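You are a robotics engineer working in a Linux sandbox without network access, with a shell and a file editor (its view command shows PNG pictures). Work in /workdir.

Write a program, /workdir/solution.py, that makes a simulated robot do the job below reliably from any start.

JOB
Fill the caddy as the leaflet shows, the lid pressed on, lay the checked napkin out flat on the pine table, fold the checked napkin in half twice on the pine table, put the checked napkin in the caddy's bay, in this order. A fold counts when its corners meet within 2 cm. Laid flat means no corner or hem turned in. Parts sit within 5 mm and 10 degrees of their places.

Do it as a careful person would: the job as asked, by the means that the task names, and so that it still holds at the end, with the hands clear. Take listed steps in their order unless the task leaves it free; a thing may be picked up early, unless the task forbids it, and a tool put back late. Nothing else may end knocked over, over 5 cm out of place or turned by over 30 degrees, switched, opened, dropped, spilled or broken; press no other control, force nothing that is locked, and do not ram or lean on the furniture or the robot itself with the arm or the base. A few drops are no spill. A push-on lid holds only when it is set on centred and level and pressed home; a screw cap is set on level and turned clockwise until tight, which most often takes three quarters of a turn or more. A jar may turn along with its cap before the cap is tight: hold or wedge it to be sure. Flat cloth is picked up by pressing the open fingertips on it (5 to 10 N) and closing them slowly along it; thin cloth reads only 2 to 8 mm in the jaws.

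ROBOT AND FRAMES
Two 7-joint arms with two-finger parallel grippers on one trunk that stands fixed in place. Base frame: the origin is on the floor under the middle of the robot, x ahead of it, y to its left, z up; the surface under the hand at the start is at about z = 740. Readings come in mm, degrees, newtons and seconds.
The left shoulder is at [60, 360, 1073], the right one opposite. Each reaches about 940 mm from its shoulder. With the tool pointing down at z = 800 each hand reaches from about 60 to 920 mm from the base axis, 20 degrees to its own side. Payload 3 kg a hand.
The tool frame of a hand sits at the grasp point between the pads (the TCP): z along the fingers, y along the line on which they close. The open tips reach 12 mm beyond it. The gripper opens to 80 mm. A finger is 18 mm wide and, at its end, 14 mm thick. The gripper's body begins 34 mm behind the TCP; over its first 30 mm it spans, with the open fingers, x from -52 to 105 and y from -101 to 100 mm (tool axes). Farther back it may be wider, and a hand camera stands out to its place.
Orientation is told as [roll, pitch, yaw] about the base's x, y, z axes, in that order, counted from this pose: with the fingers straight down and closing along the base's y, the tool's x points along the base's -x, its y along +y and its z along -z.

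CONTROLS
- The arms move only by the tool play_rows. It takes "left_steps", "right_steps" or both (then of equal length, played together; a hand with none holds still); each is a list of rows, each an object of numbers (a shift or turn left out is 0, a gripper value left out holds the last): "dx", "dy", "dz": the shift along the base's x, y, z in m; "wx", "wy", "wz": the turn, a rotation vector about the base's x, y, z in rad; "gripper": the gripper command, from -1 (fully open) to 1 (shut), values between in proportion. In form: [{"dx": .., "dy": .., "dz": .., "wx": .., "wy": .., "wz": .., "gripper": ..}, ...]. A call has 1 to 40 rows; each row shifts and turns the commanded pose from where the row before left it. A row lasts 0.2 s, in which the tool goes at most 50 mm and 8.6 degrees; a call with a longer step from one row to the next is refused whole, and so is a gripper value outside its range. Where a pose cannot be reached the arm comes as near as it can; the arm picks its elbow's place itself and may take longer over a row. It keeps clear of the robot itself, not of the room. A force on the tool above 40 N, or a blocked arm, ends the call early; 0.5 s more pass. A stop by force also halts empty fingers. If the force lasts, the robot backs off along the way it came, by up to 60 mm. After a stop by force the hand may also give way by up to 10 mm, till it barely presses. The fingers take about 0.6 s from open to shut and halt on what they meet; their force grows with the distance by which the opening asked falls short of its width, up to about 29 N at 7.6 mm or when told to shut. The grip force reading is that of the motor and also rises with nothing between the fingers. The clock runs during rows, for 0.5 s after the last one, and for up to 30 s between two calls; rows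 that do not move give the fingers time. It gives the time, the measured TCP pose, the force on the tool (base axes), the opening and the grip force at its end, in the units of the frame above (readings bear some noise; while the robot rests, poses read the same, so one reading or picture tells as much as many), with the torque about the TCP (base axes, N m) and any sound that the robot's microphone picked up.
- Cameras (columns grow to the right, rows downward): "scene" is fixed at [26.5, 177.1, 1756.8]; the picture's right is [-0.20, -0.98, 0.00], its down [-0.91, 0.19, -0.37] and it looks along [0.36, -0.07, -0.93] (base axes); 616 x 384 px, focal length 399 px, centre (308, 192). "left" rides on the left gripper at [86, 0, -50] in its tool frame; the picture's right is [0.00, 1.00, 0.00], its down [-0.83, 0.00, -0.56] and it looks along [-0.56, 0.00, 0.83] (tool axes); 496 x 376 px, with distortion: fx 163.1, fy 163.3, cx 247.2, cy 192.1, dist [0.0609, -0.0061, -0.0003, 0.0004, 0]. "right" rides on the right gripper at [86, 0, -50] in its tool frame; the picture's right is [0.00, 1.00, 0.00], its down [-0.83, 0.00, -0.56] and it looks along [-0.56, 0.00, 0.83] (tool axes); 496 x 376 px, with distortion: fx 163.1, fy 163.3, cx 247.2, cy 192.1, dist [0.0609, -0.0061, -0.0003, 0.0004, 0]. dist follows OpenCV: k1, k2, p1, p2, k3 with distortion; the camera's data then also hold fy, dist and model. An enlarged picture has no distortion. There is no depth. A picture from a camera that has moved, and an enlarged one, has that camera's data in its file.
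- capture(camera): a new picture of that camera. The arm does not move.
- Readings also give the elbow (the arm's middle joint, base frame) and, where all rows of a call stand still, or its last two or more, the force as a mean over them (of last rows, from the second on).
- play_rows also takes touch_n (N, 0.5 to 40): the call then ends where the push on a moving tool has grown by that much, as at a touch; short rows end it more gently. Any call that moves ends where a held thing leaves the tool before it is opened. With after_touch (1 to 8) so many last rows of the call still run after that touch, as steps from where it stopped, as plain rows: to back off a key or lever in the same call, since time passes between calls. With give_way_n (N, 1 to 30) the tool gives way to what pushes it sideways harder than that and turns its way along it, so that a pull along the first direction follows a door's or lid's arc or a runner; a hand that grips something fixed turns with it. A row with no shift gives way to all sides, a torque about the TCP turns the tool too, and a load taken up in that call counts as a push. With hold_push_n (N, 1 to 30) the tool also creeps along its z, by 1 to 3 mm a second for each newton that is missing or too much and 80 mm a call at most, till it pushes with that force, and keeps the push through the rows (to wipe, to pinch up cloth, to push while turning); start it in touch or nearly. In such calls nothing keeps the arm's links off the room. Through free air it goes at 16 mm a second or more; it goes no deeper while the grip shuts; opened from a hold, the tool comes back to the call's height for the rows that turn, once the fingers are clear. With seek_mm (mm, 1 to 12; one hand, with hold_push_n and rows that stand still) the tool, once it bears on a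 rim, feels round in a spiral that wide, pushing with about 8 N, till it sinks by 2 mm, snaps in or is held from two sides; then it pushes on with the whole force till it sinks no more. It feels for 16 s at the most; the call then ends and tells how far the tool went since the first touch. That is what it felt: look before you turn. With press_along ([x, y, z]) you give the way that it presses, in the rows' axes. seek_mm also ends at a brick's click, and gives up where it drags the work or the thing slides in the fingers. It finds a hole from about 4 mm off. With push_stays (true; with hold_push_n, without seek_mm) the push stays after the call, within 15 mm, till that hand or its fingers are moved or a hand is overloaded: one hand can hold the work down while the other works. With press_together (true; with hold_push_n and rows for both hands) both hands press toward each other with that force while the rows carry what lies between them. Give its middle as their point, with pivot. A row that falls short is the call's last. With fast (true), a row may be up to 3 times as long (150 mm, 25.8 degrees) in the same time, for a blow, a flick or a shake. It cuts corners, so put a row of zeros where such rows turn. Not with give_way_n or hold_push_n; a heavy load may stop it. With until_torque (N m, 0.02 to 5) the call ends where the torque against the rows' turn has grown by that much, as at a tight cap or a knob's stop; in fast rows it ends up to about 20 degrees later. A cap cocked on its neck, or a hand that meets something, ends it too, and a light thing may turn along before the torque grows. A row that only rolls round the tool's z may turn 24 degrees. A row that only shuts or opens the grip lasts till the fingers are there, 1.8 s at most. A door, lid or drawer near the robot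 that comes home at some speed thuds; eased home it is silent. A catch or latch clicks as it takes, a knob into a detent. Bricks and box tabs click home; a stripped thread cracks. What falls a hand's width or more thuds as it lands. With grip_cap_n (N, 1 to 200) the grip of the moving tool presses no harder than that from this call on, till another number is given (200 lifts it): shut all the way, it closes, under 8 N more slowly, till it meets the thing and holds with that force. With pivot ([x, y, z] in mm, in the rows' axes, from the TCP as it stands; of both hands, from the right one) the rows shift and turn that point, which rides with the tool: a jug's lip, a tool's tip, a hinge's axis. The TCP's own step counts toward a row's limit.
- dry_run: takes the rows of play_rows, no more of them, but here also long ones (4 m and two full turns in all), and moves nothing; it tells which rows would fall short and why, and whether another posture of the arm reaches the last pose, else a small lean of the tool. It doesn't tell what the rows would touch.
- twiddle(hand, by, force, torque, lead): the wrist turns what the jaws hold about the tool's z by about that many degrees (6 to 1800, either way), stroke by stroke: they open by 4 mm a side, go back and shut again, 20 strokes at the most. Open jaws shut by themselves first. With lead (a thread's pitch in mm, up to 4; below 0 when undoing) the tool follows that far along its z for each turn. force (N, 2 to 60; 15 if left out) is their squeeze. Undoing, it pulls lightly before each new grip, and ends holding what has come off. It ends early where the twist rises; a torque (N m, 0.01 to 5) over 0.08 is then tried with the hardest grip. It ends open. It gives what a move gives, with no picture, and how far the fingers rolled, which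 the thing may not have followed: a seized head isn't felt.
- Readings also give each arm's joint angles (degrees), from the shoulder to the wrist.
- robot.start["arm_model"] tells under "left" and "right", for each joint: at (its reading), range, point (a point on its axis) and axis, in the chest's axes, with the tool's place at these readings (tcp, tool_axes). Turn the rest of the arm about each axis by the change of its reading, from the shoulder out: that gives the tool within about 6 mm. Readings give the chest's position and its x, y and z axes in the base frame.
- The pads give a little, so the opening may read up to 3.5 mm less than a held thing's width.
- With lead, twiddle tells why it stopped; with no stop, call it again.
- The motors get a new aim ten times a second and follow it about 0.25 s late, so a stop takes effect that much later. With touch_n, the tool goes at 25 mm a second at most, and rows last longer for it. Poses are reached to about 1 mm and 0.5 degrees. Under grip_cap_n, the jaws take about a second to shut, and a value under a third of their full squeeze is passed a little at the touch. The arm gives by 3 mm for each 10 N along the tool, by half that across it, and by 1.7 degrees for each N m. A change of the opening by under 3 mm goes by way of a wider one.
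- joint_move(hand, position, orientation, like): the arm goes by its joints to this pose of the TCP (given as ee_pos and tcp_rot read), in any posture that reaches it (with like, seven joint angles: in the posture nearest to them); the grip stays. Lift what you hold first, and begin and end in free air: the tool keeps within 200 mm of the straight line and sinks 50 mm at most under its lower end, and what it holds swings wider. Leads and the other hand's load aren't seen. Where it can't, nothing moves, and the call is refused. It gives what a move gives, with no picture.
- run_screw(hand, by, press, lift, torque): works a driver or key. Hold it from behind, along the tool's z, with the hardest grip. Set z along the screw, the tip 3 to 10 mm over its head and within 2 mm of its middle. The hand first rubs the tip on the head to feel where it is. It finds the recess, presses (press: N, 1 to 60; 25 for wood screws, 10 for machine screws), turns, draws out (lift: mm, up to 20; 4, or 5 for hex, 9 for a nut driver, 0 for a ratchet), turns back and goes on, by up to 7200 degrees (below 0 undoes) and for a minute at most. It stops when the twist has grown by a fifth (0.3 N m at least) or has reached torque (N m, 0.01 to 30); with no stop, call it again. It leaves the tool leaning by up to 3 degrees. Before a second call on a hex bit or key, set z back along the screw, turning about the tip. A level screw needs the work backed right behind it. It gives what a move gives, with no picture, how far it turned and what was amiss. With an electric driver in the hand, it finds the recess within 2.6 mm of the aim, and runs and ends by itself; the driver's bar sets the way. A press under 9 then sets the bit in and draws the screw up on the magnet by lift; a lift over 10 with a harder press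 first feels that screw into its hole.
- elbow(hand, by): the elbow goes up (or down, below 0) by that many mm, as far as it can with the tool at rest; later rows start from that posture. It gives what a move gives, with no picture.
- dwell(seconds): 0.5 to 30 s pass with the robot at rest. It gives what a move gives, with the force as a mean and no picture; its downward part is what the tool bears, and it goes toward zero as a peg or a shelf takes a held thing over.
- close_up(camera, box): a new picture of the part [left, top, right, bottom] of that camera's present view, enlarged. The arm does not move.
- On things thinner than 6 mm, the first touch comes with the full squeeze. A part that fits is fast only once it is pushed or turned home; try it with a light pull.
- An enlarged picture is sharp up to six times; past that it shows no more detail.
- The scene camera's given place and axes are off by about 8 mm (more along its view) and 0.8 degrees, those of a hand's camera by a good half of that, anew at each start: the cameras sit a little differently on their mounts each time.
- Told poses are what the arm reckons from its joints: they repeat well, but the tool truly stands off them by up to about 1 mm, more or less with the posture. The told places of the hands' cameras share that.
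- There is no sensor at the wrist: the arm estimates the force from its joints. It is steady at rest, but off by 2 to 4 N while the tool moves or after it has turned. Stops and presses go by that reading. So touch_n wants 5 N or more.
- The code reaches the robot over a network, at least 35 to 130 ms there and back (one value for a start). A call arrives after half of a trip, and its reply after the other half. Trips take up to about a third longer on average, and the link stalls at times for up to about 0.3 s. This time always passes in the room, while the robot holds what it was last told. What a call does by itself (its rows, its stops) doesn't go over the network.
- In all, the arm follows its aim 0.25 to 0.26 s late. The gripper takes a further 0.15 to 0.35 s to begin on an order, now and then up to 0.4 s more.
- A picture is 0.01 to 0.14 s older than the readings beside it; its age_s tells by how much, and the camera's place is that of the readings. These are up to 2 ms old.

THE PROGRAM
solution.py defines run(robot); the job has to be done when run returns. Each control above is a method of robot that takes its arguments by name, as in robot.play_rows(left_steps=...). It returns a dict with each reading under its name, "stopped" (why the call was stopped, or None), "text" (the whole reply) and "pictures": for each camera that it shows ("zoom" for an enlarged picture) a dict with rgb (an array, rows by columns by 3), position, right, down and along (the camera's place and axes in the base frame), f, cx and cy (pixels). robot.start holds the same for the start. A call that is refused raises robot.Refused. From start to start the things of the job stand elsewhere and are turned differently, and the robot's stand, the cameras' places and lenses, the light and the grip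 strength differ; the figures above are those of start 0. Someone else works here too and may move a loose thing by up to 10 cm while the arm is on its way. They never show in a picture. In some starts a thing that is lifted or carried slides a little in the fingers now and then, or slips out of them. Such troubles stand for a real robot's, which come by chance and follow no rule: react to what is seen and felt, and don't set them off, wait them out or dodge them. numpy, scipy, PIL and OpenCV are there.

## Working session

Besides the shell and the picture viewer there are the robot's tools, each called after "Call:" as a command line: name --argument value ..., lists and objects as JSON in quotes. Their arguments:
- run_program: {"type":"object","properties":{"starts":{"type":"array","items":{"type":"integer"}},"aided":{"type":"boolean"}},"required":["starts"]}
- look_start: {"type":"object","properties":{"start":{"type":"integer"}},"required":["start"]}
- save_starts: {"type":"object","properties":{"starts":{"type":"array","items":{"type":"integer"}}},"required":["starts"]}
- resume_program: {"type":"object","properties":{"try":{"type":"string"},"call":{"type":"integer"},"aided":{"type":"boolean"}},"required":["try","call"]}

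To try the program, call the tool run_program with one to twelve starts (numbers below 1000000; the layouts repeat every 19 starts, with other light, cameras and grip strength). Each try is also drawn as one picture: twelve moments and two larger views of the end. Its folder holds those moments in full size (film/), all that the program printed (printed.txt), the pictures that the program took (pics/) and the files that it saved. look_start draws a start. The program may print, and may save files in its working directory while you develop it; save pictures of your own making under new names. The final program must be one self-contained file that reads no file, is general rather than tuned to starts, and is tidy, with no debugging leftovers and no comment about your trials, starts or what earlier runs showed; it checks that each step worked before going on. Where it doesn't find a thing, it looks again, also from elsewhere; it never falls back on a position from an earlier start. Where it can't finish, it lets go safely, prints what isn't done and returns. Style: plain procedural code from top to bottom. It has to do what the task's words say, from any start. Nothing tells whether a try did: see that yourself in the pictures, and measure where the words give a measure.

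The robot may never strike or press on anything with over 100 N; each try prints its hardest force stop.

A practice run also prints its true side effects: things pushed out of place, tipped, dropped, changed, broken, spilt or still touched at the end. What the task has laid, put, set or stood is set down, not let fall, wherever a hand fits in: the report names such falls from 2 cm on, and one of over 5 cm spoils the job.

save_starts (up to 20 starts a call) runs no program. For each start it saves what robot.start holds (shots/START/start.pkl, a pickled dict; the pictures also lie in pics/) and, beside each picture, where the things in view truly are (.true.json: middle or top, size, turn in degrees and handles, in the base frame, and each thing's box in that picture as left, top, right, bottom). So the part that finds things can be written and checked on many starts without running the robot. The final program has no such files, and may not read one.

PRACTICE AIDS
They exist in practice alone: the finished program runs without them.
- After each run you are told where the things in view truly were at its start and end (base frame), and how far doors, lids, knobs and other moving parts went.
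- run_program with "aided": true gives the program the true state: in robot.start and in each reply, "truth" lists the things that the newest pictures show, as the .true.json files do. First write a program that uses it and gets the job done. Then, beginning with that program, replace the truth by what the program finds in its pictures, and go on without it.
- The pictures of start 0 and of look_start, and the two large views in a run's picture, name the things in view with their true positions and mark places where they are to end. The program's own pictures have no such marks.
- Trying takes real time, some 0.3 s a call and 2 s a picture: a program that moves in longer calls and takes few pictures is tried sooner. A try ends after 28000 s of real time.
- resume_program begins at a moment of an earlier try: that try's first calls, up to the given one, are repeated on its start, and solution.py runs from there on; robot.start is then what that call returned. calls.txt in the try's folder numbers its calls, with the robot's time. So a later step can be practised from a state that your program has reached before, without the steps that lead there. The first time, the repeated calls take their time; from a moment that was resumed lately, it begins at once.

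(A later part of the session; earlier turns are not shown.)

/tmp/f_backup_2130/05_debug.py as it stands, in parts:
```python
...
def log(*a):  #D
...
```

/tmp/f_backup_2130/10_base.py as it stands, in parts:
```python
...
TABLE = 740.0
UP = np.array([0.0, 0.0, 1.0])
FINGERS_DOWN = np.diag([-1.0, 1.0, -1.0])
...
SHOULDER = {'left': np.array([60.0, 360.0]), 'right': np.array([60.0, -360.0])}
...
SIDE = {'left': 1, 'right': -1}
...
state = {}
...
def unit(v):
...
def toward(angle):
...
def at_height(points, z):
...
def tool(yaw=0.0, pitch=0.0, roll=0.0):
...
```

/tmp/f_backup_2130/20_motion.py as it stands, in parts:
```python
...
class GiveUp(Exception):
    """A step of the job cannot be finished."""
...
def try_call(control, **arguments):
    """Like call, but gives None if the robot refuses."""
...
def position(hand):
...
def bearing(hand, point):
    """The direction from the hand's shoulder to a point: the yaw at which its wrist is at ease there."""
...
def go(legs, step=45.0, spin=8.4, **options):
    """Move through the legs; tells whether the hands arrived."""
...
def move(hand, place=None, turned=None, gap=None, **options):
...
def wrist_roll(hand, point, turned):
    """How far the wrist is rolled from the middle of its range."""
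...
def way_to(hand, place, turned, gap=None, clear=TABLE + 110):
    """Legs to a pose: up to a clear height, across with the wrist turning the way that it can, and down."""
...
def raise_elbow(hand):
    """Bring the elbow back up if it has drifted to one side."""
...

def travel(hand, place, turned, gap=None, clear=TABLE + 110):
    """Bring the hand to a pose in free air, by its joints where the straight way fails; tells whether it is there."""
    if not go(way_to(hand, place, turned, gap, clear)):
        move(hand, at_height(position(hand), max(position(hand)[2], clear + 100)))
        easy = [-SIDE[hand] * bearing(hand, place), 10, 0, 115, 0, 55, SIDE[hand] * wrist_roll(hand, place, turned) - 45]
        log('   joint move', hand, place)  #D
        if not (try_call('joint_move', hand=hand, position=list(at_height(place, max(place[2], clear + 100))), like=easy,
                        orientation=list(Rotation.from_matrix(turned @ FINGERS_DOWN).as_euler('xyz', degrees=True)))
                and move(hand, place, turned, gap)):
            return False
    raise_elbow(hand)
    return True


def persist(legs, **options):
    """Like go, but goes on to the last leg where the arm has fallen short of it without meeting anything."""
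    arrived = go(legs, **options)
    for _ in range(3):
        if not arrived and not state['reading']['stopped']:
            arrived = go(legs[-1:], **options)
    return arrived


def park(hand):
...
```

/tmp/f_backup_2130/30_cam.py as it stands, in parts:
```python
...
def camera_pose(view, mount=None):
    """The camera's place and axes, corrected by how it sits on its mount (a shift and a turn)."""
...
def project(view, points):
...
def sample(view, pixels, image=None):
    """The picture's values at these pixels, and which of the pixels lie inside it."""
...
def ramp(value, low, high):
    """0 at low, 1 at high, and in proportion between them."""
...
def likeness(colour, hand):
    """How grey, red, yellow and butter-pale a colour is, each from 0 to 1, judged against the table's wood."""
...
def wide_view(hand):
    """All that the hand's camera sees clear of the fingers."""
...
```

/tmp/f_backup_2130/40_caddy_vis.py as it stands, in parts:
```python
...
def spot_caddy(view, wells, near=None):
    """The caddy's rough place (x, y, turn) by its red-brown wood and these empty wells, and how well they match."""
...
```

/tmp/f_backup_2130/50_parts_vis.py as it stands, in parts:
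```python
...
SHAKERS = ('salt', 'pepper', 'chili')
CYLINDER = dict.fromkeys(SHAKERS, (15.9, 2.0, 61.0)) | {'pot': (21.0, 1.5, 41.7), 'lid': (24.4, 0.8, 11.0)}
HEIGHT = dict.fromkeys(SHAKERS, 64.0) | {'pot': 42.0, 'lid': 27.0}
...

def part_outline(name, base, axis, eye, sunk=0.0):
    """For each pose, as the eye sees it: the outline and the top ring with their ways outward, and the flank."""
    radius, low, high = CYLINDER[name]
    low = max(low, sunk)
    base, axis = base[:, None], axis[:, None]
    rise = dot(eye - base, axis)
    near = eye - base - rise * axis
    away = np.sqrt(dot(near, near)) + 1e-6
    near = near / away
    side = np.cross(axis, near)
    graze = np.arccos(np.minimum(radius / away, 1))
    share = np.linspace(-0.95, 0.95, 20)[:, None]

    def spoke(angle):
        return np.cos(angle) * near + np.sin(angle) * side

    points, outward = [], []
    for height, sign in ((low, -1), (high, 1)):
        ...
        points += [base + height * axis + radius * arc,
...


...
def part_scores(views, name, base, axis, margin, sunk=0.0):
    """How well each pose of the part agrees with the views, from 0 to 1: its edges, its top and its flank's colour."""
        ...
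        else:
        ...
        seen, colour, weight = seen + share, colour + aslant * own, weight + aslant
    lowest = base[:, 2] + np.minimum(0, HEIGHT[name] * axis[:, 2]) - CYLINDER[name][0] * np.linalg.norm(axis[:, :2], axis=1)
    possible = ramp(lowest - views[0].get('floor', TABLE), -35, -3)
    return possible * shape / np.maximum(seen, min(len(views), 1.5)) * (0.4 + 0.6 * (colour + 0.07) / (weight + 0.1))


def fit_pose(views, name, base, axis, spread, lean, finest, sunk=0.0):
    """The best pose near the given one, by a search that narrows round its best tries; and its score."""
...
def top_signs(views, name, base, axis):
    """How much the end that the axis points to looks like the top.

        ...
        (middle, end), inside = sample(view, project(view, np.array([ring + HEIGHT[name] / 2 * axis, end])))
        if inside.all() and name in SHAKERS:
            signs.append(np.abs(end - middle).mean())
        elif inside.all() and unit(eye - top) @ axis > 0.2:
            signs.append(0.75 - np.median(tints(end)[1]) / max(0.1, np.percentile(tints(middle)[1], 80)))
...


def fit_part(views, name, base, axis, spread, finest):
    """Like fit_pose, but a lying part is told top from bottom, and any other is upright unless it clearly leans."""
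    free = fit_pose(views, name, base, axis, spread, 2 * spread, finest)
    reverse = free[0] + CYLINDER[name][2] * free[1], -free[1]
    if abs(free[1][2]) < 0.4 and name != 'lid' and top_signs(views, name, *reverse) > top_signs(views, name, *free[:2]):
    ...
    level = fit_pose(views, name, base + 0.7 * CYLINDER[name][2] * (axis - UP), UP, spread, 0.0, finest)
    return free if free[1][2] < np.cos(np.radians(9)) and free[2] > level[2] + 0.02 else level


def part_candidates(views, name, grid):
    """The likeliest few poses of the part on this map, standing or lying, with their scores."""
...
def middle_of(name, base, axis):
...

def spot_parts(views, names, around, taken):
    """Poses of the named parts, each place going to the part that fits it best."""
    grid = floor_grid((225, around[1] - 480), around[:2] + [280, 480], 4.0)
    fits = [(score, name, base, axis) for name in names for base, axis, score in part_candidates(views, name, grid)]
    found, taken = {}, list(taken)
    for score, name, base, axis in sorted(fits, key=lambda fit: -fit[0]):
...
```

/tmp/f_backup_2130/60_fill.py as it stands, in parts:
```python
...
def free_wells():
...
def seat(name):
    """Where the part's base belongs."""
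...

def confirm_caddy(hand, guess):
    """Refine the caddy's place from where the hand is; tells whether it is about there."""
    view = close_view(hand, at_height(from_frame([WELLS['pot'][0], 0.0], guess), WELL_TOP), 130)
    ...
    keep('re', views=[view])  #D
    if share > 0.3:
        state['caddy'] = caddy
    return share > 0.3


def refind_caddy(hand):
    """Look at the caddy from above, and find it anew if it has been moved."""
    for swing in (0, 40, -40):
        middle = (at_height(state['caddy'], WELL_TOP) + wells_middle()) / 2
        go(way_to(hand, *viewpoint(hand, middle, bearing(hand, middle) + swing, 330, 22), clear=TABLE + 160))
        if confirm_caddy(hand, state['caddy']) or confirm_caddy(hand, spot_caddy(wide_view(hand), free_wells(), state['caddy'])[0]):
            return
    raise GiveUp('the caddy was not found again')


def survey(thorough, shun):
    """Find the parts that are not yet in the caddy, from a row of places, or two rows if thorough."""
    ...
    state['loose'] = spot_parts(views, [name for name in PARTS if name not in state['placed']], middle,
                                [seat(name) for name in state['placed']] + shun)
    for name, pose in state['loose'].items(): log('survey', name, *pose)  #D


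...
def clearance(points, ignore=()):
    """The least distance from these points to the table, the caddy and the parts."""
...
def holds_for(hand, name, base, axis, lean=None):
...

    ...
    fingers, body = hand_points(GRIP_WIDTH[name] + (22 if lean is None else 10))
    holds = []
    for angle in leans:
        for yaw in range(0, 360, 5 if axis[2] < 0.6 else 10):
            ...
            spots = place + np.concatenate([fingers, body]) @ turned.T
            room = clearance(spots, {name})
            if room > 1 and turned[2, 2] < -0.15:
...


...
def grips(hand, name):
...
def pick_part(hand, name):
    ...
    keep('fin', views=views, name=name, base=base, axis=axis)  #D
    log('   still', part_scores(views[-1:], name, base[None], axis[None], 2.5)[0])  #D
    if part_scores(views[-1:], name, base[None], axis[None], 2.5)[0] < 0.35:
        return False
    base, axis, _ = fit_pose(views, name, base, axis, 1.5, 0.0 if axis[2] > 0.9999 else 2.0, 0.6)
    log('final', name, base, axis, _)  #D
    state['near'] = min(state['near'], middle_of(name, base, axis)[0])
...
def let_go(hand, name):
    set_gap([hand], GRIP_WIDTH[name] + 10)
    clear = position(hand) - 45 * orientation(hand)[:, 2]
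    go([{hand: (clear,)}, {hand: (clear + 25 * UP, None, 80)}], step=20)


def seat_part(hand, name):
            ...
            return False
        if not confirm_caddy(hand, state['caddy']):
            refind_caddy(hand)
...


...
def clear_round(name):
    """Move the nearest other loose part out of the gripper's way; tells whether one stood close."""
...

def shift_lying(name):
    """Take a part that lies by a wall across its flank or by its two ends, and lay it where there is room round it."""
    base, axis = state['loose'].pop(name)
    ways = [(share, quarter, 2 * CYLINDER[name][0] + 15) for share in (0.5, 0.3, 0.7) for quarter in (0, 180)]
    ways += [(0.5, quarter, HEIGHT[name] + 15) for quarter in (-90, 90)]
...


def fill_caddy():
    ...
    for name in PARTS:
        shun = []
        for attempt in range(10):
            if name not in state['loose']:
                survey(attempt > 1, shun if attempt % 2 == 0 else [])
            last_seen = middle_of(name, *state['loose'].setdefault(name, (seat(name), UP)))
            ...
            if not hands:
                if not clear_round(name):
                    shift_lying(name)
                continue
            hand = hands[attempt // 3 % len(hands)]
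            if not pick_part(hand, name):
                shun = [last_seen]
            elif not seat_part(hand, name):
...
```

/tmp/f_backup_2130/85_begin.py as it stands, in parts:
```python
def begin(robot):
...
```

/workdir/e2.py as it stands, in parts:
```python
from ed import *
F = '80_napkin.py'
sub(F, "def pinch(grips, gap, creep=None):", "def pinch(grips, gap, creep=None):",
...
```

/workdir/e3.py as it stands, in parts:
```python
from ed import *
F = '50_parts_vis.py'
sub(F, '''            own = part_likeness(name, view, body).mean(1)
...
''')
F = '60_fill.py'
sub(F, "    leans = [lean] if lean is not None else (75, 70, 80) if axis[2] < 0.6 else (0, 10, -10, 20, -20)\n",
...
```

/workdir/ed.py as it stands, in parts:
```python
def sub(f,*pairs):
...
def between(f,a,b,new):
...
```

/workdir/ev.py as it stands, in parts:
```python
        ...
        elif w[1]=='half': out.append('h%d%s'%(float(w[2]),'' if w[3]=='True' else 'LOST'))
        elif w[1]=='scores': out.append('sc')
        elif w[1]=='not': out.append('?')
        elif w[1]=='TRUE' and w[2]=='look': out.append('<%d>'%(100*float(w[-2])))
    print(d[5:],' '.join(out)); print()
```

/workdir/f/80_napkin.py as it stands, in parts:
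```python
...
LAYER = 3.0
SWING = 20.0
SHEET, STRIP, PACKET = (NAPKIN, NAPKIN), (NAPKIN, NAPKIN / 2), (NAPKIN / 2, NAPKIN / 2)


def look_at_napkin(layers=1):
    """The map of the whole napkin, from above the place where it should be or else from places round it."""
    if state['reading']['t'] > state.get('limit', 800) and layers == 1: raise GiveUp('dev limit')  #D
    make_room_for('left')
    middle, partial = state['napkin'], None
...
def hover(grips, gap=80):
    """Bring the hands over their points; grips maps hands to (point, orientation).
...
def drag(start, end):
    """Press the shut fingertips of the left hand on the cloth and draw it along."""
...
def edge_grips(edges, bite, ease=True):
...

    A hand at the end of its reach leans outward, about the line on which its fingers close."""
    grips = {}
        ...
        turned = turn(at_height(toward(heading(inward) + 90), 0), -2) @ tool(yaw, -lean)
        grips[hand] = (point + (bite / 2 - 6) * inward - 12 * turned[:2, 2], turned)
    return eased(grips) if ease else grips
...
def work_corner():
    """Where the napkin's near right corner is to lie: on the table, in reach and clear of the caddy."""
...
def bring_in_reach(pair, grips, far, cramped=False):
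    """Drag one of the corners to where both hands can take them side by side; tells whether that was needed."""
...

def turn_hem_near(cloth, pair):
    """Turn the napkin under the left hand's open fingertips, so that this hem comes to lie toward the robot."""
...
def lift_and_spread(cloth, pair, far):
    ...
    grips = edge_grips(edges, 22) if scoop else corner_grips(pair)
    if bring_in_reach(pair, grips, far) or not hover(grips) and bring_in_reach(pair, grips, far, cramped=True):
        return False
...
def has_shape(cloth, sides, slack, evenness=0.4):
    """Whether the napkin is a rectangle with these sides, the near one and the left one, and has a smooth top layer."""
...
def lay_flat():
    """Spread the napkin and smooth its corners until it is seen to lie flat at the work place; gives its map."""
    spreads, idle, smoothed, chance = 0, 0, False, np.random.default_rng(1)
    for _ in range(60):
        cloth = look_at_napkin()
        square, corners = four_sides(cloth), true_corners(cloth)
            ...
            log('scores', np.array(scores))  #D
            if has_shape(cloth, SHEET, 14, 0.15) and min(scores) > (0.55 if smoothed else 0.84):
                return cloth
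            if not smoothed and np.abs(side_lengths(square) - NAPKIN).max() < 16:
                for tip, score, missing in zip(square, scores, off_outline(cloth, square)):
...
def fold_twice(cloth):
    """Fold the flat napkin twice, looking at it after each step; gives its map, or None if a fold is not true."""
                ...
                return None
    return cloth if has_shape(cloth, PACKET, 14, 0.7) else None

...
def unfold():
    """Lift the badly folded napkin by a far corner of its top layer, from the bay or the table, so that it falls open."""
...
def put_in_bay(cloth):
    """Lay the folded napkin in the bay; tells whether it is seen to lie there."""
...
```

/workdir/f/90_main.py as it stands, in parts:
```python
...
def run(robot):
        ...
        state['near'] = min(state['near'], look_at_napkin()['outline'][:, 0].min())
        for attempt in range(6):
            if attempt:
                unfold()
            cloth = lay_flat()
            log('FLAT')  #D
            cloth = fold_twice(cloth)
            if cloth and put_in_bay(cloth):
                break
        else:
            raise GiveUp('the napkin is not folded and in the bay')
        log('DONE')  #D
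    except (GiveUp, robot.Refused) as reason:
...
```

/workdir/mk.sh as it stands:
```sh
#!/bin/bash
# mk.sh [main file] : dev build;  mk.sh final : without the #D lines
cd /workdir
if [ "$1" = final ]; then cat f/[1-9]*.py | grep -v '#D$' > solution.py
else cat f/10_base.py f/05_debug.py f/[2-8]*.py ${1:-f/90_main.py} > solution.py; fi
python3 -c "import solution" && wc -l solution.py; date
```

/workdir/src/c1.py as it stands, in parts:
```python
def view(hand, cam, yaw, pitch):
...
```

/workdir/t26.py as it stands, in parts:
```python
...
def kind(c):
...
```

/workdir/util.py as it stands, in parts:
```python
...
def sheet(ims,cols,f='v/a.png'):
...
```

```bash
cd /workdir && python3 - <<'E'
import glob,re
for d in sorted(glob.glob('runs/067*')):
    L=open(d+'/log.txt').read().split('\n')
    last=None
    for i,l in enumerate(L):
        w=l.split()
        if len(w)>1 and w[1]=='pairs': last=i; kind=w[2].split(':')[0] if len(w)>2 else ''
        if len(w)>1 and w[1]=='FLAT': last=None
        if len(w)>5 and w[1]=='pinch' and last is not None and kind.endswith('f'):
            seg=L[last:i]
            R=[re.search(r'R\[([^\]]*)\]\[([^\]]*)\] F\[([^\]]*)\] g([\d.]+)',s) for s in seg]
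            R=[([float(x) for x in m.group(1).split(',')],[float(x) for x in m.group(2).split(',')],[float(x) for x in m.group(3).split(',')],float(m.group(4))) for m in R if m]
            low=[r for r in R if r[0][2]<760]
            tr=[s for s in L[:last] if 'TRUE look' in s][-1].split()[3]
            C=eval(tr)
            if not low: print(d[-3:],w[0],w[2:4],'nolow'); continue
            p=low[0][0]; c=min(C,key=lambda c:(c[0]-p[0])**2+(c[1]-p[1])**2)
            print(d[-3:],w[0],w[2:4],'r%d'%(((p[0]-60)**2+(p[1]+360)**2)**.5),'rot',low[0][1],'dc',[round(c[0]-p[0]),round(c[1]-p[1]),c[2]],' '.join('%.1f/%d/%.0f'%(r[0][2]-750,r[2][2],r[3]) for r in low),sum('force' in s for s in seg))
E
grep -n "joint move\|elbow left\|refused" runs/067_start214/log.txt | head -8 | cut -c1-150; awk '$1>225 && $1<330' runs/067_start214/log.txt | grep -o "^ *[0-9.]* *#[0-9]* L[^ ]* \|j-\?[0-9]*,-\?[0-9]*,-\?[0-9]* " | paste -sd' ' | sed 's/ \+\([0-9.]* \+#\)/\n\1/g' | awk 'NR%3==0' | cut -c1-110 | head -30
```

```text
210 295.4 ['1.7', '0.0'] r790 rot [1.5, -7.9, 90.6] dc [5, -10, 741] 4.0/9/33 4.1/4/26 4.3/5/17 4.4/4/8 5.9/8/0 0
210 584.6 ['1.7', '2.1'] r607 rot [1.7, -0.1, 54.7] dc [-20, 27, 741] 3.9/10/34 3.5/7/24 3.7/3/17 4.8/6/9 4.7/7/9 0
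211 611.0 ['2.1', '0.0'] r774 rot [1.5, -1.5, 88.1] dc [3, -12, 741] 3.3/5/33 3.3/3/26 3.4/5/17 3.4/2/12 3.5/4/0 0
211 660.0 ['2.1', '0.0'] r786 rot [1.8, -6.1, 88.7] dc [2, -11, 741] 4.0/5/33 3.9/3/26 3.8/4/17 4.1/4/7 4.3/4/0 0
211 785.0 ['1.9', '1.5'] r764 rot [2.0, 0.3, 84.7] dc [0, -12, 742] 3.4/5/33 3.2/3/25 3.1/3/17 3.6/2/9 3.6/3/2 0
213 518.2 ['1.6', '2.2'] r683 rot [1.8, 0.3, 70.6] dc [-6, 9, 750] 3.4/9/34 3.5/5/26 3.4/7/17 3.7/7/8 3.7/6/2 0
213 679.0 ['1.0', '2.0'] r603 rot [1.7, 0.0, -0.5] dc [-9, 11, 743] 3.5/9/35 3.3/9/26 3.3/7/18 3.3/8/9 3.4/8/9 0
214 258.5 ['1.6', '0.8'] r784 rot [1.5, -5.6, 88.2] dc [4, -11, 741] 3.9/6/34 3.8/4/26 4.0/5/17 4.0/5/8 4.0/5/1 0
214 301.6 ['1.8', '0.0'] r784 rot [1.9, -5.2, 86.2] dc [5, -13, 743] 3.9/7/34 3.7/3/26 3.9/7/17 3.9/5/8 4.2/6/0 0
214 373.0 ['1.6', '1.8'] r584 rot [1.7, -0.2, 0.3] dc [-13, -5, 741] 3.1/4/34 3.1/7/26 3.2/6/17 3.5/5/3 3.3/6/2 0
214 690.1 ['2.3', '1.8'] r779 rot [1.8, -1.9, 54.5] dc [25, 47, 758] 3.5/7/34 3.3/4/26 3.7/5/17 3.9/5/9 4.1/4/9 0
214 807.2 ['1.8', '2.3'] r630 rot [1.8, -0.3, 25.4] dc [22, 35, 743] 3.3/5/34 3.5/5/26 3.7/7/16 3.9/1/9 3.7/2/2 0
215 279.1 ['1.9', '1.7'] r737 rot [1.6, 0.0, 84.0] dc [4, -13, 741] 3.2/5/34 3.2/6/26 3.2/6/18 3.2/8/7 3.5/7/2 0
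215 353.7 ['1.7', '1.7'] r545 rot [2.2, -0.1, -2.9] dc [-15, -2, 741] 3.5/1/35 3.1/3/26 3.1/4/17 3.2/3/8 3.7/2/2 0
215 723.6 ['1.7', '1.7'] r571 rot [1.6, 0.0, 15.9] dc [-10, -7, 743] 2.9/5/34 3.1/2/25 2.8/2/18 3.3/0/9 3.3/3/2 0
216 846.9 ['1.8', '1.8'] r774 rot [2.0, -0.2, 56.7] dc [-52, 17, 749] 3.1/8/34 3.3/7/26 3.2/7/17 3.5/6/8 3.7/8/2 0
217 277.4 ['2.2', '0.0'] r760 rot [2.1, 0.2, 64.3] dc [-2, -12, 741] 3.5/5/34 3.4/5/26 3.8/5/17 3.9/4/8 4.1/4/0 0
217 316.0 ['2.2', '0.0'] r758 rot [2.2, 0.3, 65.0] dc [-1, -15, 741] 4.0/5/34 4.1/4/26 4.6/4/17 4.8/5/8 5.0/6/0 0
217 358.8 ['1.9', '2.4'] r604 rot [-0.2, 0.0, 61.8] dc [-7, -2, 764] 3.0/4/42 3.4/1/4 3.0/3/2 0
217 415.0 ['1.9', '0.0'] r790 rot [1.8, -7.8, 87.3] dc [6, -9, 741] 3.8/5/33 3.6/3/26 4.0/4/17 4.1/4/7 4.2/5/0 0
217 590.9 ['1.9', '2.2'] r752 rot [1.8, 0.1, 81.2] dc [5, -11, 741] 2.7/5/33 2.8/4/26 3.0/4/15 3.0/3/8 3.2/3/2 0
218 653.3 ['2.2', '2.0'] r728 rot [2.0, 0.2, 125.5] dc [-25, -34, 741] 3.8/8/34 3.8/7/26 4.2/6/17 4.4/5/8 4.4/6/2 0
218 818.0 ['2.2', '1.8'] r647 rot [1.9, 0.1, 71.4] dc [-6, 16, 741] 3.7/5/35 3.8/5/26 4.1/5/15 4.3/6/9 4.3/6/2 0
220 384.0 ['0.0', '0.0'] r691 rot [1.6, 0.1, 77.4] dc [2, -12, 741] 3.1/6/33 3.1/7/25 3.3/6/10 3.4/6/9 3.4/6/0 0
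220 422.4 ['2.1', '0.0'] r699 rot [1.7, 0.3, 79.8] dc [0, -12, 741] 3.2/6/33 3.3/4/25 3.3/6/16 3.4/5/8 3.4/7/0 0
220 471.0 ['2.2', '1.9'] r698 rot [1.7, 0.0, 79.1] dc [1, -11, 741] 3.4/7/34 3.0/7/25 3.0/7/20 3.5/6/8 3.3/7/2 0
220 537.4 ['1.9', '0.0'] nolow
220 606.2 ['1.6', '1.6'] r758 rot [1.8, 0.1, 72.8] dc [-4, -12, 743] 3.2/7/34 3.0/7/25 3.1/4/17 3.3/4/8 3.4/5/2 0
14:  29.0    elbow left [28.0,-44.0,-51.0,148.0,-36.0,68.0,11.0] [-72.9, 502.1, 1334.9]
307: 412.7    elbow left [-98.0,-26.0,97.0,114.0,26.0,81.0,-11.0] [160.9, 224.1, 1351.9]
355: 473.1    elbow left [-98.0,-49.0,87.0,111.0,44.0,92.0,-25.0] [174.0, 138.1, 1283.1]
370: 495.9    elbow left [-94.0,-32.0,97.0,110.0,32.0,84.0,-8.0] [152.9, 187.8, 1334.7]
378: 506.6    joint move right [382.47,147.8,820.0]
379: 506.6    refused joint_move it found no way there; nothing moved
390: 525.5    joint move right [382.5,147.65,820.0]
391: 525.5    refused joint_move it found no way there; nothing moved
234.8    #177 L[676.4,437.8,820.0][-2.0,-0.1,-91.6]  j-10,34,3  j31,62,11
245.7    #184 L[673.2,436.7,753.3][-1.8,-0.1,-91.7]  j-10,41,3
249.9    #187 L[660.8,437.1,753.8][-1.8,0.1,-91.7]  j-10,40,2  j32,69,11  j32,68,11  j32,67,11  j32,66,11
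261.4    #195 L[659.9,437.3,850.1][-2.0,0.0,-91.7]  j-11,28,4  j32,55,10  j-9,-28,-17
278.7    #204 L[681.6,435.7,821.1][-2.2,0.1,-93.6]  j-9,34,2  j31,62,11
285.5    #210 L[679.0,435.7,753.6][-1.7,0.1,-93.6]  j-9,42,2
289.2    #213 L[666.7,436.7,753.5][-1.8,0.1,-93.6]  j-9,41,2  j32,69,11  j32,68,11  j32,67,11  j32,66,11
304.9    #221 L[664.9,436.6,850.5][-2.0,0.1,-93.5]  j-10,29,3  j31,56,12  j-11,-28,-15
319.3    #230 L[407.9,168.8,815.6][0.0,0.1,-135.6]  j20,9,7
324.1    #233 L[377.5,138.8,847.0][0.0,0.1,-135.6]  j27,1,7
```

```bash
cd /workdir && cat > t35.py <<'E'
import pickle,numpy as np,cv2,solution as S
from util import sheet
S.log=lambda *a:None
def load(p):
    d=pickle.load(open(p,'rb')); S.state.update(d['state'])
    for v in d['views']: v['colour']=np.log(cv2.GaussianBlur(v['rgb'].astype(np.float32),(0,0),0.7)+8)
    return d
if __name__=='__main__':
  ims=[]
  for p in ['221/k20_insp','221/k23_insp','221/k30_insp','212/k17_insp','212/k21_insp','212/k28_insp']:
    d=load('runs/067_start'+p+'.pkl'); V,n,b,a=d['views'][:2],d['name'],d['base'],d['axis']
    if n=='lid':
        for sp in (2.5,5):
            l=S.fit_pose(V,n,b+0.7*11*(a-S.UP),S.UP,sp,0.0,0.6); print(p,b.round(1),a.round(2),S.part_scores(V,n,b[None],a[None],1.5).round(2),'level',l[0].round(1),round(l[2],2))
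    else:
        r=b+61*a,-a; f=S.fit_pose(V,n,*r,2.5,3.0,0.6)
        print(p,b.round(1),a.round(2),S.part_scores(V,n,b[None],a[None],1.5).round(2),S.top_signs(V,n,b,a),'rev',f[0].round(1),f[1].round(2),round(f[2],2),S.top_signs(V,n,*f[:2]))
    if p in('221/k20_insp','212/k21_insp','212/k17_insp'):
      for v in V:
        im=v['rgb'].copy()
        for q in S.project(v,S.part_outline(n,b[None],a[None],S.camera_pose(v)[0])[0]).reshape(-1,2): cv2.circle(im,tuple(int(x) for x in q),1,(0,255,0),-1)
        ims.append(cv2.resize(im,(400,int(400*im.shape[0]/im.shape[1]))))
  sheet(ims,3)
E
python3 t35.py; grep -h "TRUE look" runs/067_start216/log.txt | sed -n 5,7p; grep -h QUAD runs/067_start216/log.txt | sed -n 3,7p | cut -c1-170; ls -l --time-style=full-iso runs/067_start215/*.pkl | awk '{print $7,$9}' | sed -n '1p;20p;40p;$p'
```

```text
221/k20_insp [ 431.8 -106.   757.6] [-0.46  0.2   0.86] [0.75] level [ 431.5 -105.   751.3] 0.69
221/k20_insp [ 431.8 -106.   757.6] [-0.46  0.2   0.86] [0.75] level [ 431.5 -105.   751.4] 0.69
221/k23_insp [ 434.7 -103.8  757.2] [-0.46  0.18  0.87] [0.74] level [ 434.6 -102.9  750.7] 0.71
221/k23_insp [ 434.7 -103.8  757.2] [-0.46  0.18  0.87] [0.74] level [ 434.6 -102.9  750.7] 0.71
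221/k30_insp [ 438.7 -102.2  751.8] [0. 0. 1.] [0.87] level [ 438.6 -102.2  751.8] 0.87
221/k30_insp [ 438.7 -102.2  751.8] [0. 0. 1.] [0.87] level [ 438.7 -102.2  751.8] 0.87
212/k17_insp [326.2 -86.8 768.4] [0.81 0.58 0.01] [0.44] 0.0802807 rev [381.6 -47.  767.3] [-0.81 -0.58  0.04] 0.54 0.10717031
212/k21_insp [379.1 -46.4 773.6] [-0.83 -0.55  0.05] [0.53] 0.4260481 rev [326.4 -86.  769.8] [ 0.81  0.58 -0.01] 0.52 0.107304394
212/k28_insp [379.3 -46.8 773. ] [-0.84 -0.54  0.06] [0.54] 0.37281275 rev [326.5 -85.6 770.1] [0.81 0.58 0.  ] 0.52 0.09755164
 327.8 TRUE look [[622,503,746],[618,183,741],[592,198,759],[584,498,759]] 0.48 762.0
 351.7 TRUE look [[670,492,741],[610,179,741],[627,188,741],[677,487,749]] 0.5 754.0
 373.0 TRUE look [[677,185,741],[351,193,741],[361,178,741],[674,176,748]] 0.49 754.0
 267.0 QUAD [[375.0,172.0],[362.0,489.0],[682.0,512.0],[689.0,189.0]] [317.0,321.0,324.0,314.0] [2.0,2.0,3.0,0.0] 3.74 1.0 weave 0.85
 327.8 QUAD [[470.0,179.0],[463.0,507.0],[622.0,502.0],[616.0,184.0]] [328.0,160.0,317.0,146.0] [2.0,6.0,2.0,1.0] 6.04 0.48 weave 0.63
 351.7 QUAD [[462.0,200.0],[515.0,525.0],[670.0,488.0],[624.0,179.0]] [329.0,159.0,313.0,163.0] [3.0,5.0,1.0,7.0] 6.54 0.51 weave 0.88
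 373.0 QUAD [[354.0,175.0],[357.0,339.0],[678.0,339.0],[676.0,179.0]] [164.0,321.0,160.0,322.0] [7.0,0.0,2.0,0.0] 7.4 0.51 weave 0.86
 440.9 QUAD [[462.0,208.0],[478.0,369.0],[640.0,349.0],[618.0,189.0]] [161.0,163.0,162.0,157.0] [4.0,2.0,3.0,6.0] 5.66 0.25 weave 0.01
21:34:20.461247270 runs/067_start215/k01_cal.pkl
21:38:07.445203231 runs/067_start215/k20_fin.pkl
21:54:52.780324692 runs/067_start215/k40_look.pkl
22:26:31.113442135 runs/067_start215/k66_bay.pkl
```

View /workdir/v/a.png

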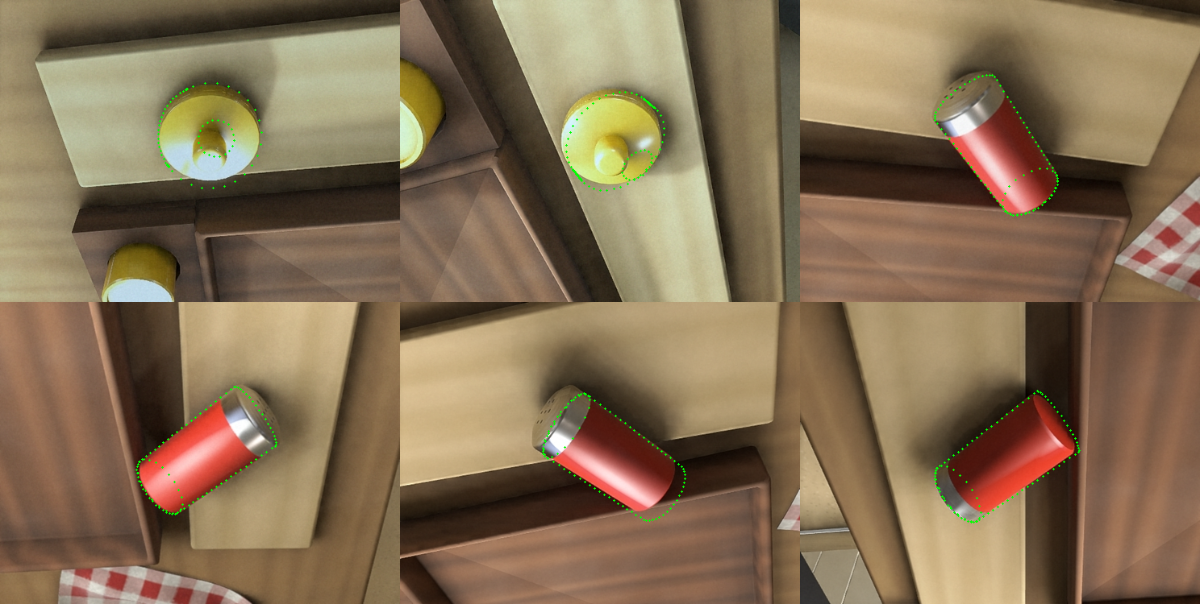

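```bash
cd /workdir && grep -h "final lid" runs/0[3-6]*/log.txt | python3 -c "
import sys,numpy as np
for l in sys.stdin:
    w=l.split(); b=eval(w[3]); a=eval(w[4])
    if a[2]<0.995: print('low%.0f/z%.0f/t%.0f/s%s'%(b[2]-24.4*np.hypot(*a[:2]),b[2],np.degrees(np.arccos(a[2])),w[5]),end=' ')
"; echo; python3 - <<'E'
from t35 import *
import glob
for p in sorted(glob.glob('runs/067_start212/k*_fin.pkl'))[4:]+sorted(glob.glob('runs/067_start219/k*_fin.pkl')):
    d=load(p); V,n,b,a=d['views'],d['name'],d['base'],d['axis']
    if a[2]>0.6: continue
    f=S.fit_part(V,n,b,a,3.0,0.6)
    print(p[-18:],b.round(1),a.round(2),'->',f[0].round(1),f[1].round(2),round(f[2],2),'last',S.part_scores(V[-1:],n,f[0][None],f[1][None],2.5).round(2),[round(float(S.top_signs(V,n,*q)),2) for q in (f[:2],(f[0]+61*f[1],-f[1]))])
E
grep -h "confirm" -B1 runs/06[5-7]*/log.txt | grep -A1 "\[[0-9.-]*,[0-9.-]*,10[0-9][0-9]" | grep confirm | awk '{print $NF}' | sort -n | awk '{a[NR]=$1} END{print NR; for(i=1;i<=14;i++) printf "%s ",a[i]; print a[int(NR/4)],a[int(NR/2)]}'
```

```text
low739/z746/t16/s0.83 low737/z747/t23/s0.94 low740/z749/t22/s0.82 low738/z746/t18/s0.87 low738/z746/t18/s0.77 low739/z748/t20/s0.7 low739/z747/t18/s0.88 low741/z748/t16/s0.86 low740/z750/t24/s0.92 low745/z758/t31/s0.7 low746/z758/t31/s0.7 low744/z765/t59/s0.53 low780/z785/t11/s0.77 low743/z764/t57/s0.54 
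art212/k18_fin.pkl [326.2 -86.8 768.4] [0.81 0.58 0.01] -> [381.8 -46.3 767.1] [-0.81 -0.59  0.03] 0.52 last [0.52] [0.12, 0.82]
art212/k22_fin.pkl [379.1 -46.4 773.6] [-0.83 -0.55  0.05] -> [326.8 -86.3 769.7] [ 0.81  0.59 -0.02] 0.48 last [0.4] [0.12, 0.53]
art212/k29_fin.pkl [379.3 -46.8 773. ] [-0.84 -0.54  0.06] -> [326.7 -86.1 770.1] [ 0.81  0.59 -0.03] 0.48 last [0.41] [0.11, 0.52]
art212/k36_fin.pkl [326.8 -86.6 768.1] [0.81 0.59 0.  ] -> [382.1 -46.5 766.6] [-0.81 -0.58  0.04] 0.51 last [0.49] [0.13, 0.75]
art212/k43_fin.pkl [378.8 -46.5 773.7] [-0.83 -0.55  0.07] -> [326.6 -86.5 770.4] [ 0.81  0.59 -0.03] 0.48 last [0.41] [0.11, 0.52]
art219/k08_fin.pkl [366.9  -8.8 756.1] [-0.04  1.    0.01] -> [367.   -9.  756.1] [-0.04  1.   -0.01] 0.57 last [0.5] [0.44, 0.07]
art219/k16_fin.pkl [ 571.4 -156.   762.2] [-1.   -0.01 -0.02] -> [ 571.1 -155.9  762.6] [-1.   -0.01 -0.02] 0.52 last [0.48] [0.56, 0.03]
115
0.34 0.34 0.35 0.36 0.36 0.36 0.37 0.37 0.38 0.51 0.53 0.54 0.54 0.56 0.61 0.68
```

```bash
cd /workdir && sed -n '/^def likeness/,/^def /p' f/*.py && python3 - <<'E'
from ed import *
F='60_fill.py'
sub(F,"""    clear = position(hand) - 45 * orientation(hand)[:, 2]
    go([{hand: (clear,)}, {hand: (clear + 25 * UP, None, 80)}], step=20)""","""    raised = position(hand) + 30 * UP
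    go([{hand: (raised,)}, {hand: (raised - 20 * orientation(hand)[:, 2],)}, {hand: (raised - 42 * orientation(hand)[:, 2], None, 80)}], step=21)""",
'''def confirm_caddy(hand, guess):
    """Refine the caddy's place from where the hand is; tells whether it is about there."""''','''def confirm_caddy(hand, guess, least):
    """Refine the caddy's place from where the hand is; tells whether so great a share of its edges is about there."""''',
"    if share > 0.3:\n        state['caddy'] = caddy\n    return share > 0.3","    if share > least:\n        state['caddy'] = caddy\n    return share > least",
"    for swing in (0, 40, -40):\n        middle = (at_height(state['caddy']","    for swing, least in ((0, 0.47), (40, 0.47), (-40, 0.42), (0, 0.3)):\n        middle = (at_height(state['caddy']",
"""        if confirm_caddy(hand, state['caddy']) or confirm_caddy(hand, spot_caddy(wide_view(hand), free_wells(), state['caddy'])[0]):
            return""","""        if (confirm_caddy(hand, state['caddy'], max(least, 0.42))
                or confirm_caddy(hand, spot_caddy(wide_view(hand), free_wells(), state['caddy'])[0], least)):
            return""",
"if not confirm_caddy(hand, state['caddy']):","if not confirm_caddy(hand, state['caddy'], 0.3):",
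"""middle,
                                [seat(name) for name in state['placed']] + shun)""","""middle,
                                [seat(name) for name in state['placed']], doubted)""",
"def survey(thorough, shun):","def survey(thorough, doubted):",
"        shun = []\n","        doubted = []\n","shun if attempt % 2 == 0 else []","doubted if attempt % 2 == 0 else []","shun = [last_seen]","doubted = [last_seen]",
"""                if not clear_round(name):
                    shift_lying(name)
""","""                if not clear_round(name):
                    base, axis = state['loose'].pop(name)
                    if axis[2] < 0.6:
                        shift_lying(name, base, axis)
""",
"def shift_lying(name):","def shift_lying(name, base, axis):","    base, axis = state['loose'].pop(name)\n    ways =","    ways =",
"""    holds = []
    for angle in leans:""","""    floor, holds = lowest_point(name, base, axis) - 2, []
    for angle in leans:""",
"room = clearance(spots, {name})","room = min(clearance(spots, {name}), spots[:len(fingers), 2].min() - floor)",
"""    log('   still', part_scores(views[-1:], name, base[None], axis[None], 2.5)[0])  #D
    if part_scores(views[-1:], name, base[None], axis[None], 2.5)[0] < 0.35:
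        return False
    base, axis, _ = fit_pose(views, name, base, axis, 1.5, 0.0 if axis[2] > 0.9999 else 2.0, 0.6)
""","""    base, axis, _ = fit_pose(views, name, base, axis, 1.5 if axis[2] > 0.6 else 3.0, 0.0 if axis[2] > 0.9999 else 2.0, 0.6)
    log('   still', part_scores(views[-1:], name, base[None], axis[None], 2.5)[0])  #D
    if part_scores(views[-1:], name, base[None], axis[None], 2.5)[0] < 0.35:
        return False
""")
V='50_parts_vis.py'
sub(V,"""def part_outline(name""",'''def lowest_point(name, base, axis):
    return base[..., 2] + np.minimum(0, HEIGHT[name] * axis[..., 2]) - CYLINDER[name][0] * np.linalg.norm(axis[..., :2], axis=-1)


def part_outline(name''',
"""    lowest = base[:, 2] + np.minimum(0, HEIGHT[name] * axis[:, 2]) - CYLINDER[name][0] * np.linalg.norm(axis[:, :2], axis=1)
    possible = ramp(lowest - views[0]""","""    possible = ramp(lowest_point(name, base, axis) - views[0]""",
"""    return free if free[1][2] < np.cos(np.radians(9)) and free[2] > level[2] + 0.02 else level""",
"""    lead = 0.02 if lowest_point(name, *free[:2]) < TABLE + 3 else 0.1
    return free if free[1][2] < np.cos(np.radians(9)) and free[2] > level[2] + lead else level""",
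"and any other is upright unless it clearly leans.\"\"\"","and any other is upright unless it clearly leans.\n\n    A lean has to be the clearer where the part's low edge would not rest on the table.\"\"\"",
'''def spot_parts(views, names, around, taken):
    """Poses of the named parts, each place going to the part that fits it best."""''','''def spot_parts(views, names, around, taken, doubted):
    """Poses of the named parts, each free place going to the part that fits it best; doubted places count for less."""''',
"""    fits = [(score, name, base, axis) for name in names for base, axis, score in part_candidates(views, name, grid)]
""","""    fits = [(score * (0.65 if any(np.linalg.norm(middle_of(name, base, axis) - place) < 26 for place in doubted) else 1), name, base, axis)
            for name in names for base, axis, score in part_candidates(views, name, grid)]
""",
"""        if inside.all() and name in SHAKERS:
            signs.append(np.abs(end - middle).mean())
""","""        if inside.all() and name == 'chili':
            cap = sample(view, project(view, np.array([ring + rise * axis for rise in (50, 55, 60, 65)])))[0]
            signs.append(likeness(cap, view['hand'])['grey'].mean())
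        elif inside.all() and name in SHAKERS:
            signs.append(np.abs(end - middle).mean())
""")
M='20_motion.py'
between(M,'def travel(','def persist(','''def by_joints(hand, place, turned):
    """Bring the arm to a pose by its joints, in its usual posture; tells whether it found a way."""
    usual = [-SIDE[hand] * bearing(hand, place), 10, 0, 115, 0, 55, SIDE[hand] * wrist_roll(hand, place, turned) - 45]
    log('   joint move', hand, place)  #D
    return try_call('joint_move', hand=hand, position=list(place), like=usual,
                    orientation=list(Rotation.from_matrix(turned @ FINGERS_DOWN).as_euler('xyz', degrees=True))) is not None


def travel(hand, place, turned, gap=None, clear=TABLE + 110):
    """Bring the hand to a pose in free air, by its joints where the straight way fails; tells whether it is there.

    An upper arm that has rolled over on the way is set right once the hand is high up."""
    if not go(way_to(hand, place, turned, gap, clear)):
        move(hand, at_height(position(hand), max(position(hand)[2], clear + 100)))
        if not (by_joints(hand, at_height(place, max(place[2], clear + 100)), turned) and move(hand, place, turned, gap)):
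            return False
    if place[2] > TABLE + 260 and np.abs(state['reading'][hand + '_joint angles'][:3:2]).min() > 70:
        by_joints(hand, place, turned)
    raise_elbow(hand)
    return True


''')
N='80_napkin.py'
sub(N,"""    if state['reading']['t'] > state.get('limit', 800) and layers == 1: raise GiveUp('dev limit')  #D
""","",
'''A hand at the end of its reach leans outward, about the line on which its fingers close."""''','''A hand at the end of its reach leans outward, and the near edges of its fingertips then go to the point."""''',
"(point + (bite / 2 - 6) * inward - 12 * turned[:2, 2], turned)","(point + (bite / 2 - 6) * inward - 12 * turned[:2, 2] + min(6 * lean, 9) * toward(yaw), turned)",
"def turn_hem_near(cloth, pair):",'''def draw_nearer(cloth, tip):
    """Draw the mostly open napkin toward the right shoulder if that hand barely reaches this point; tells whether that was needed."""
    way, reach = unit(SHOULDER['right'] - tip), np.linalg.norm(SHOULDER['right'] - tip)
    room = np.array([state['near'] - 50, work_corner()[1] - 40]) - cloth['outline'].min(0)
    shift = np.maximum(1.3 * (reach - 715) * way, np.minimum(room, 0))
    if cloth['share'] < 0.6 or reach < 750 or shift @ way < 20:
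        return False
    start = cloth['middle'] + 70 * unit(shift)
    log('nearer', reach, shift)  #D
    drag(start, start + shift)
    state['napkin'] = cloth['middle'] + shift
    return True


def turn_hem_near(cloth, pair):''',
"""    if bring_in_reach(pair, grips, far) or not hover(grips) and""","""    if draw_nearer(cloth, grips['right'][0]) or bring_in_reach(pair, grips, far):
        return False
    if not hover(grips) and""",
"""    for _ in range(60):
        cloth = look_at_napkin()""","""    while time_left() > 0:
        cloth = look_at_napkin()""",
"    return cloth if has_shape(cloth, PACKET, 14, 0.7) else None","    return cloth if has_shape(cloth, PACKET, 14, 0.7) or time_left() < 250 and has_shape(cloth, PACKET, 17) else None",
"""def look_at_napkin(layers=1):""",'''def time_left():
    """Seconds till the napkin is no longer spread afresh."""
    return PATIENCE - state['reading']['t']


def look_at_napkin(layers=1):''',
"SWING = 20.0\n","SWING = 20.0\nPATIENCE = 1500.0\n")
sub('90_main.py',"""        for attempt in range(6):
            if attempt:
                unfold()
            cloth = lay_flat()
            log('FLAT')  #D
            cloth = fold_twice(cloth)
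            if cloth and put_in_bay(cloth):
                break
        else:
            raise GiveUp('the napkin is not folded and in the bay')
""","""        while True:
            cloth = fold_twice(lay_flat())
            if cloth and put_in_bay(cloth):
                break
            if time_left() < 0:
                raise GiveUp('the napkin is not truly folded and in the bay')
            unfold()
""")
sub(N,"            if has_shape(cloth, SHEET, 14, 0.15) and min(scores) > (0.55 if smoothed else 0.84):\n","            if has_shape(cloth, SHEET, 14, 0.15) and min(scores) > (0.55 if smoothed else 0.84):\n                log('FLAT')  #D\n")
s=open('ev.py').read().replace("        elif w[1]=='scores'","        elif w[1]=='nearer': out.append('nearer%d'%float(w[2]))\n        elif w[1]=='joint': out.append('JM')\n        elif w[1]=='QUAD' and out[-1]=='F2': out.append('w'+w[-1])\n        elif w[1]=='scores'").replace("out.append('<%d>'%(100*float(w[-2])))","out.append('<%d>'%(100*float(w[-2])) if w[-2]!='None' else '.')")
open('ev.py','w').write(s)
E
./mk.sh; python3 chk.py | grep -v "unused local"; python3 - <<'E'
from t35 import *
import glob
for p in sorted(glob.glob('runs/067_start212/k*_fin.pkl'))[4:]:
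    d=load(p); V,n,b,a=d['views'],d['name'],d['base'],d['axis']
    if a[2]>0.6: continue
    b,a,_=S.fit_part(V[:2],n,b,a,2.5,0.6)
    f=S.fit_pose(V,n,b,a,3.0,2.0,0.6)
    print(p[-18:],b.round(1),a.round(2),'->',f[0].round(1),f[1].round(2),round(f[2],2),'last',S.part_scores(V[-1:],n,f[0][None],f[1][None],2.5).round(2),[round(float(S.top_signs(V[:2],n,*q)),2) for q in ((b,a),(b+61*a,-a))])
n=0
for p in sorted(glob.glob('runs/0[2-6]*/k*_insp.pkl')):
    try: d=pickle.load(open(p,'rb'))
    except Exception: continue
    if d['name']=='chili' and d['axis'][2]<0.4 and '067_start212' not in p:
        d=load(p); b,a=d['base'],d['axis']; n+=1
        print(p[5:],[round(float(S.top_signs(d['views'],'chili',*q)),2) for q in ((b,a),(b+61*a,-a))],end='; ')
        if n>12: break
d=load('runs/067_start221/k20_insp.pkl'); print(S.fit_part(d['views'],'lid',d['base'],d['axis'],2.5,0.6))
E
```

```text
def likeness(colour, hand):
    """How grey, red, yellow and butter-pale a colour is, each from 0 to 1, judged against the table's wood."""
    glare = ramp(colour[..., :2].min(-1), 5.49, 5.54) * ramp(colour[..., 1] - state['wood'][hand][1], 0.08, 0.16)
    colour = colour - state['wood'][hand]
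    red, yellow = tints(colour)
    like = {'grey': ramp(yellow, -0.12, -0.2) * ramp(red, 0.1, 0.0), 'red': ramp(red, 0.25, 0.5),
            'yellow': ramp(yellow - 1.3 * red, 0.1, 0.2) * ramp(yellow, -0.3, -0.2)}
    washed_out = ramp(red, -0.05, -0.12) * ramp(colour[..., 1], -0.15, 0.05)
    return like | {'pale': np.maximum(like['yellow'], washed_out) * ramp(yellow, 0.5, 0.3), 'glare': glare}


def find_edges(view, points, normals, reach, weights=(1.0, 0.0, 0.0)):
1942 solution.py
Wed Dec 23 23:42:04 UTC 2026
unused time
longest line 349
art212/k18_fin.pkl [381.3 -47.  767.3] [-0.81 -0.59  0.05] -> [381.7 -46.7 767.2] [-0.81 -0.59  0.03] 0.52 last [0.52] [0.21, 0.0]
art212/k22_fin.pkl [379.2 -46.5 773.6] [-0.83 -0.55  0.05] -> [382.8 -47.2 764.7] [-0.82 -0.57  0.08] 0.5 last [0.5] [0.29, 0.0]
art212/k29_fin.pkl [379.2 -46.6 773.3] [-0.83 -0.55  0.05] -> [382.7 -47.2 764.5] [-0.82 -0.57  0.09] 0.49 last [0.49] [0.3, 0.0]
art212/k36_fin.pkl [381.5 -46.9 766.7] [-0.8  -0.59  0.05] -> [382.  -46.5 766.7] [-0.81 -0.59  0.03] 0.51 last [0.49] [0.23, 0.0]
art212/k43_fin.pkl [379.  -46.7 773.5] [-0.83 -0.55  0.06] -> [382.7 -47.7 764.9] [-0.82 -0.56  0.09] 0.49 last [0.48] [0.29, 0.0]
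(array([ 431.50911156, -105.01053134,  751.34276817]), array([0., 0., 1.]), np.float64(0.6920045605426075))
```

```bash
cd /workdir && cat > /tmp/main.py <<'E'
def run(robot):
    begin(robot)
    park('right')
    J = lambda: print(state['reading']['t'], position('left').round(), np.round(state['reading']['left_joint angles']), state['reading']['left_elbow'], state['reading']['stopped'])
    try_call('joint_move', hand='left', position=[574, 287, 1040], orientation=[0, 15, 0], like=[-98, -49, 87, 111, 44, 92, -25]); J()
    print(travel('left', np.array([570., 250, 1040]), tool(0, 15), 80)); J()
    print(travel('left', np.array([380., 277, 850]), tool(-88), 80)); J()
E
./mk.sh /tmp/main.py
```

```text
1917 solution.py
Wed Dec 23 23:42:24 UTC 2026
```

Call:
run_program --starts '[214]' --aided true

```text
start 214: the program ran to its end; ended at 13 s after 5 calls; force stops 0; side effects: none; picture: runs/068_start214/film.png
truly, at the start (base frame, mm): supper caddy middle [586.0, -82.0, 755.0], turned -90.0 degrees; chili shaker middle [466.0, 111.0, 772.0], turned 49.0 degrees; salt shaker middle [445.0, -19.0, 784.0], turned -90.0 degrees; pepper shaker middle [363.0, -53.0, 772.0], turned 53.0 degrees; butter pot middle [364.0, -135.0, 767.0], turned -29.0 degrees; butter pot lid middle [466.0, -292.0, 753.0], turned -117.0 degrees; checked napkin middle [552.0, 244.0, 755.0], its own corners [[589.0, 281.0, 741.0], [639.0, 206.0, 747.0], [578.0, 123.0, 741.0], [431.0, 329.0, 744.0]], 37% lying open; pine table top [745.0, 200.0, 740.0], turned 90.0 degrees; caddy's bay top [586.0, -46.0, 746.0], turned 90.0 degrees; shaker board middle [420.0, -85.0, 746.0], turned -90.0 degrees
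truly, at the end (base frame, mm): supper caddy middle [586.0, -82.0, 755.0], turned -90.0 degrees; chili shaker middle [466.0, 111.0, 772.0], turned 49.0 degrees; salt shaker middle [445.0, -19.0, 784.0], turned -90.0 degrees; pepper shaker middle [363.0, -53.0, 772.0], turned 53.0 degrees; butter pot middle [364.0, -135.0, 767.0], turned -29.0 degrees; butter pot lid middle [466.0, -292.0, 753.0], turned -117.0 degrees; checked napkin middle [552.0, 244.0, 755.0], its own corners [[589.0, 281.0, 741.0], [639.0, 206.0, 747.0], [578.0, 123.0, 741.0], [431.0, 329.0, 744.0]], 37% lying open; pine table top [745.0, 200.0, 740.0], turned 90.0 degrees; caddy's bay top [586.0, -46.0, 746.0], turned 90.0 degrees; shaker board middle [420.0, -85.0, 746.0], turned -90.0 degrees
6.1 [ 574.  287. 1040.] [-98. -46.  88. 111.  42.  91. -24.] [173.1, 147.1, 1293.9] None
True
10.5 [ 570.  250. 1040.] [  7.   6.   4. 113.   3.  76.  10.] [173.0, 340.0, 1378.9] None
True
13.2 [379. 278. 850.] [ 13.  -7.   2. 169.   1.  18. -74.] [102.8, 348.1, 1397.1] None
```

```bash
cd /workdir && ./mk.sh && cp -r f /tmp/f_backup_2345
```

```text
1942 solution.py
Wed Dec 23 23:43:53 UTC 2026
```

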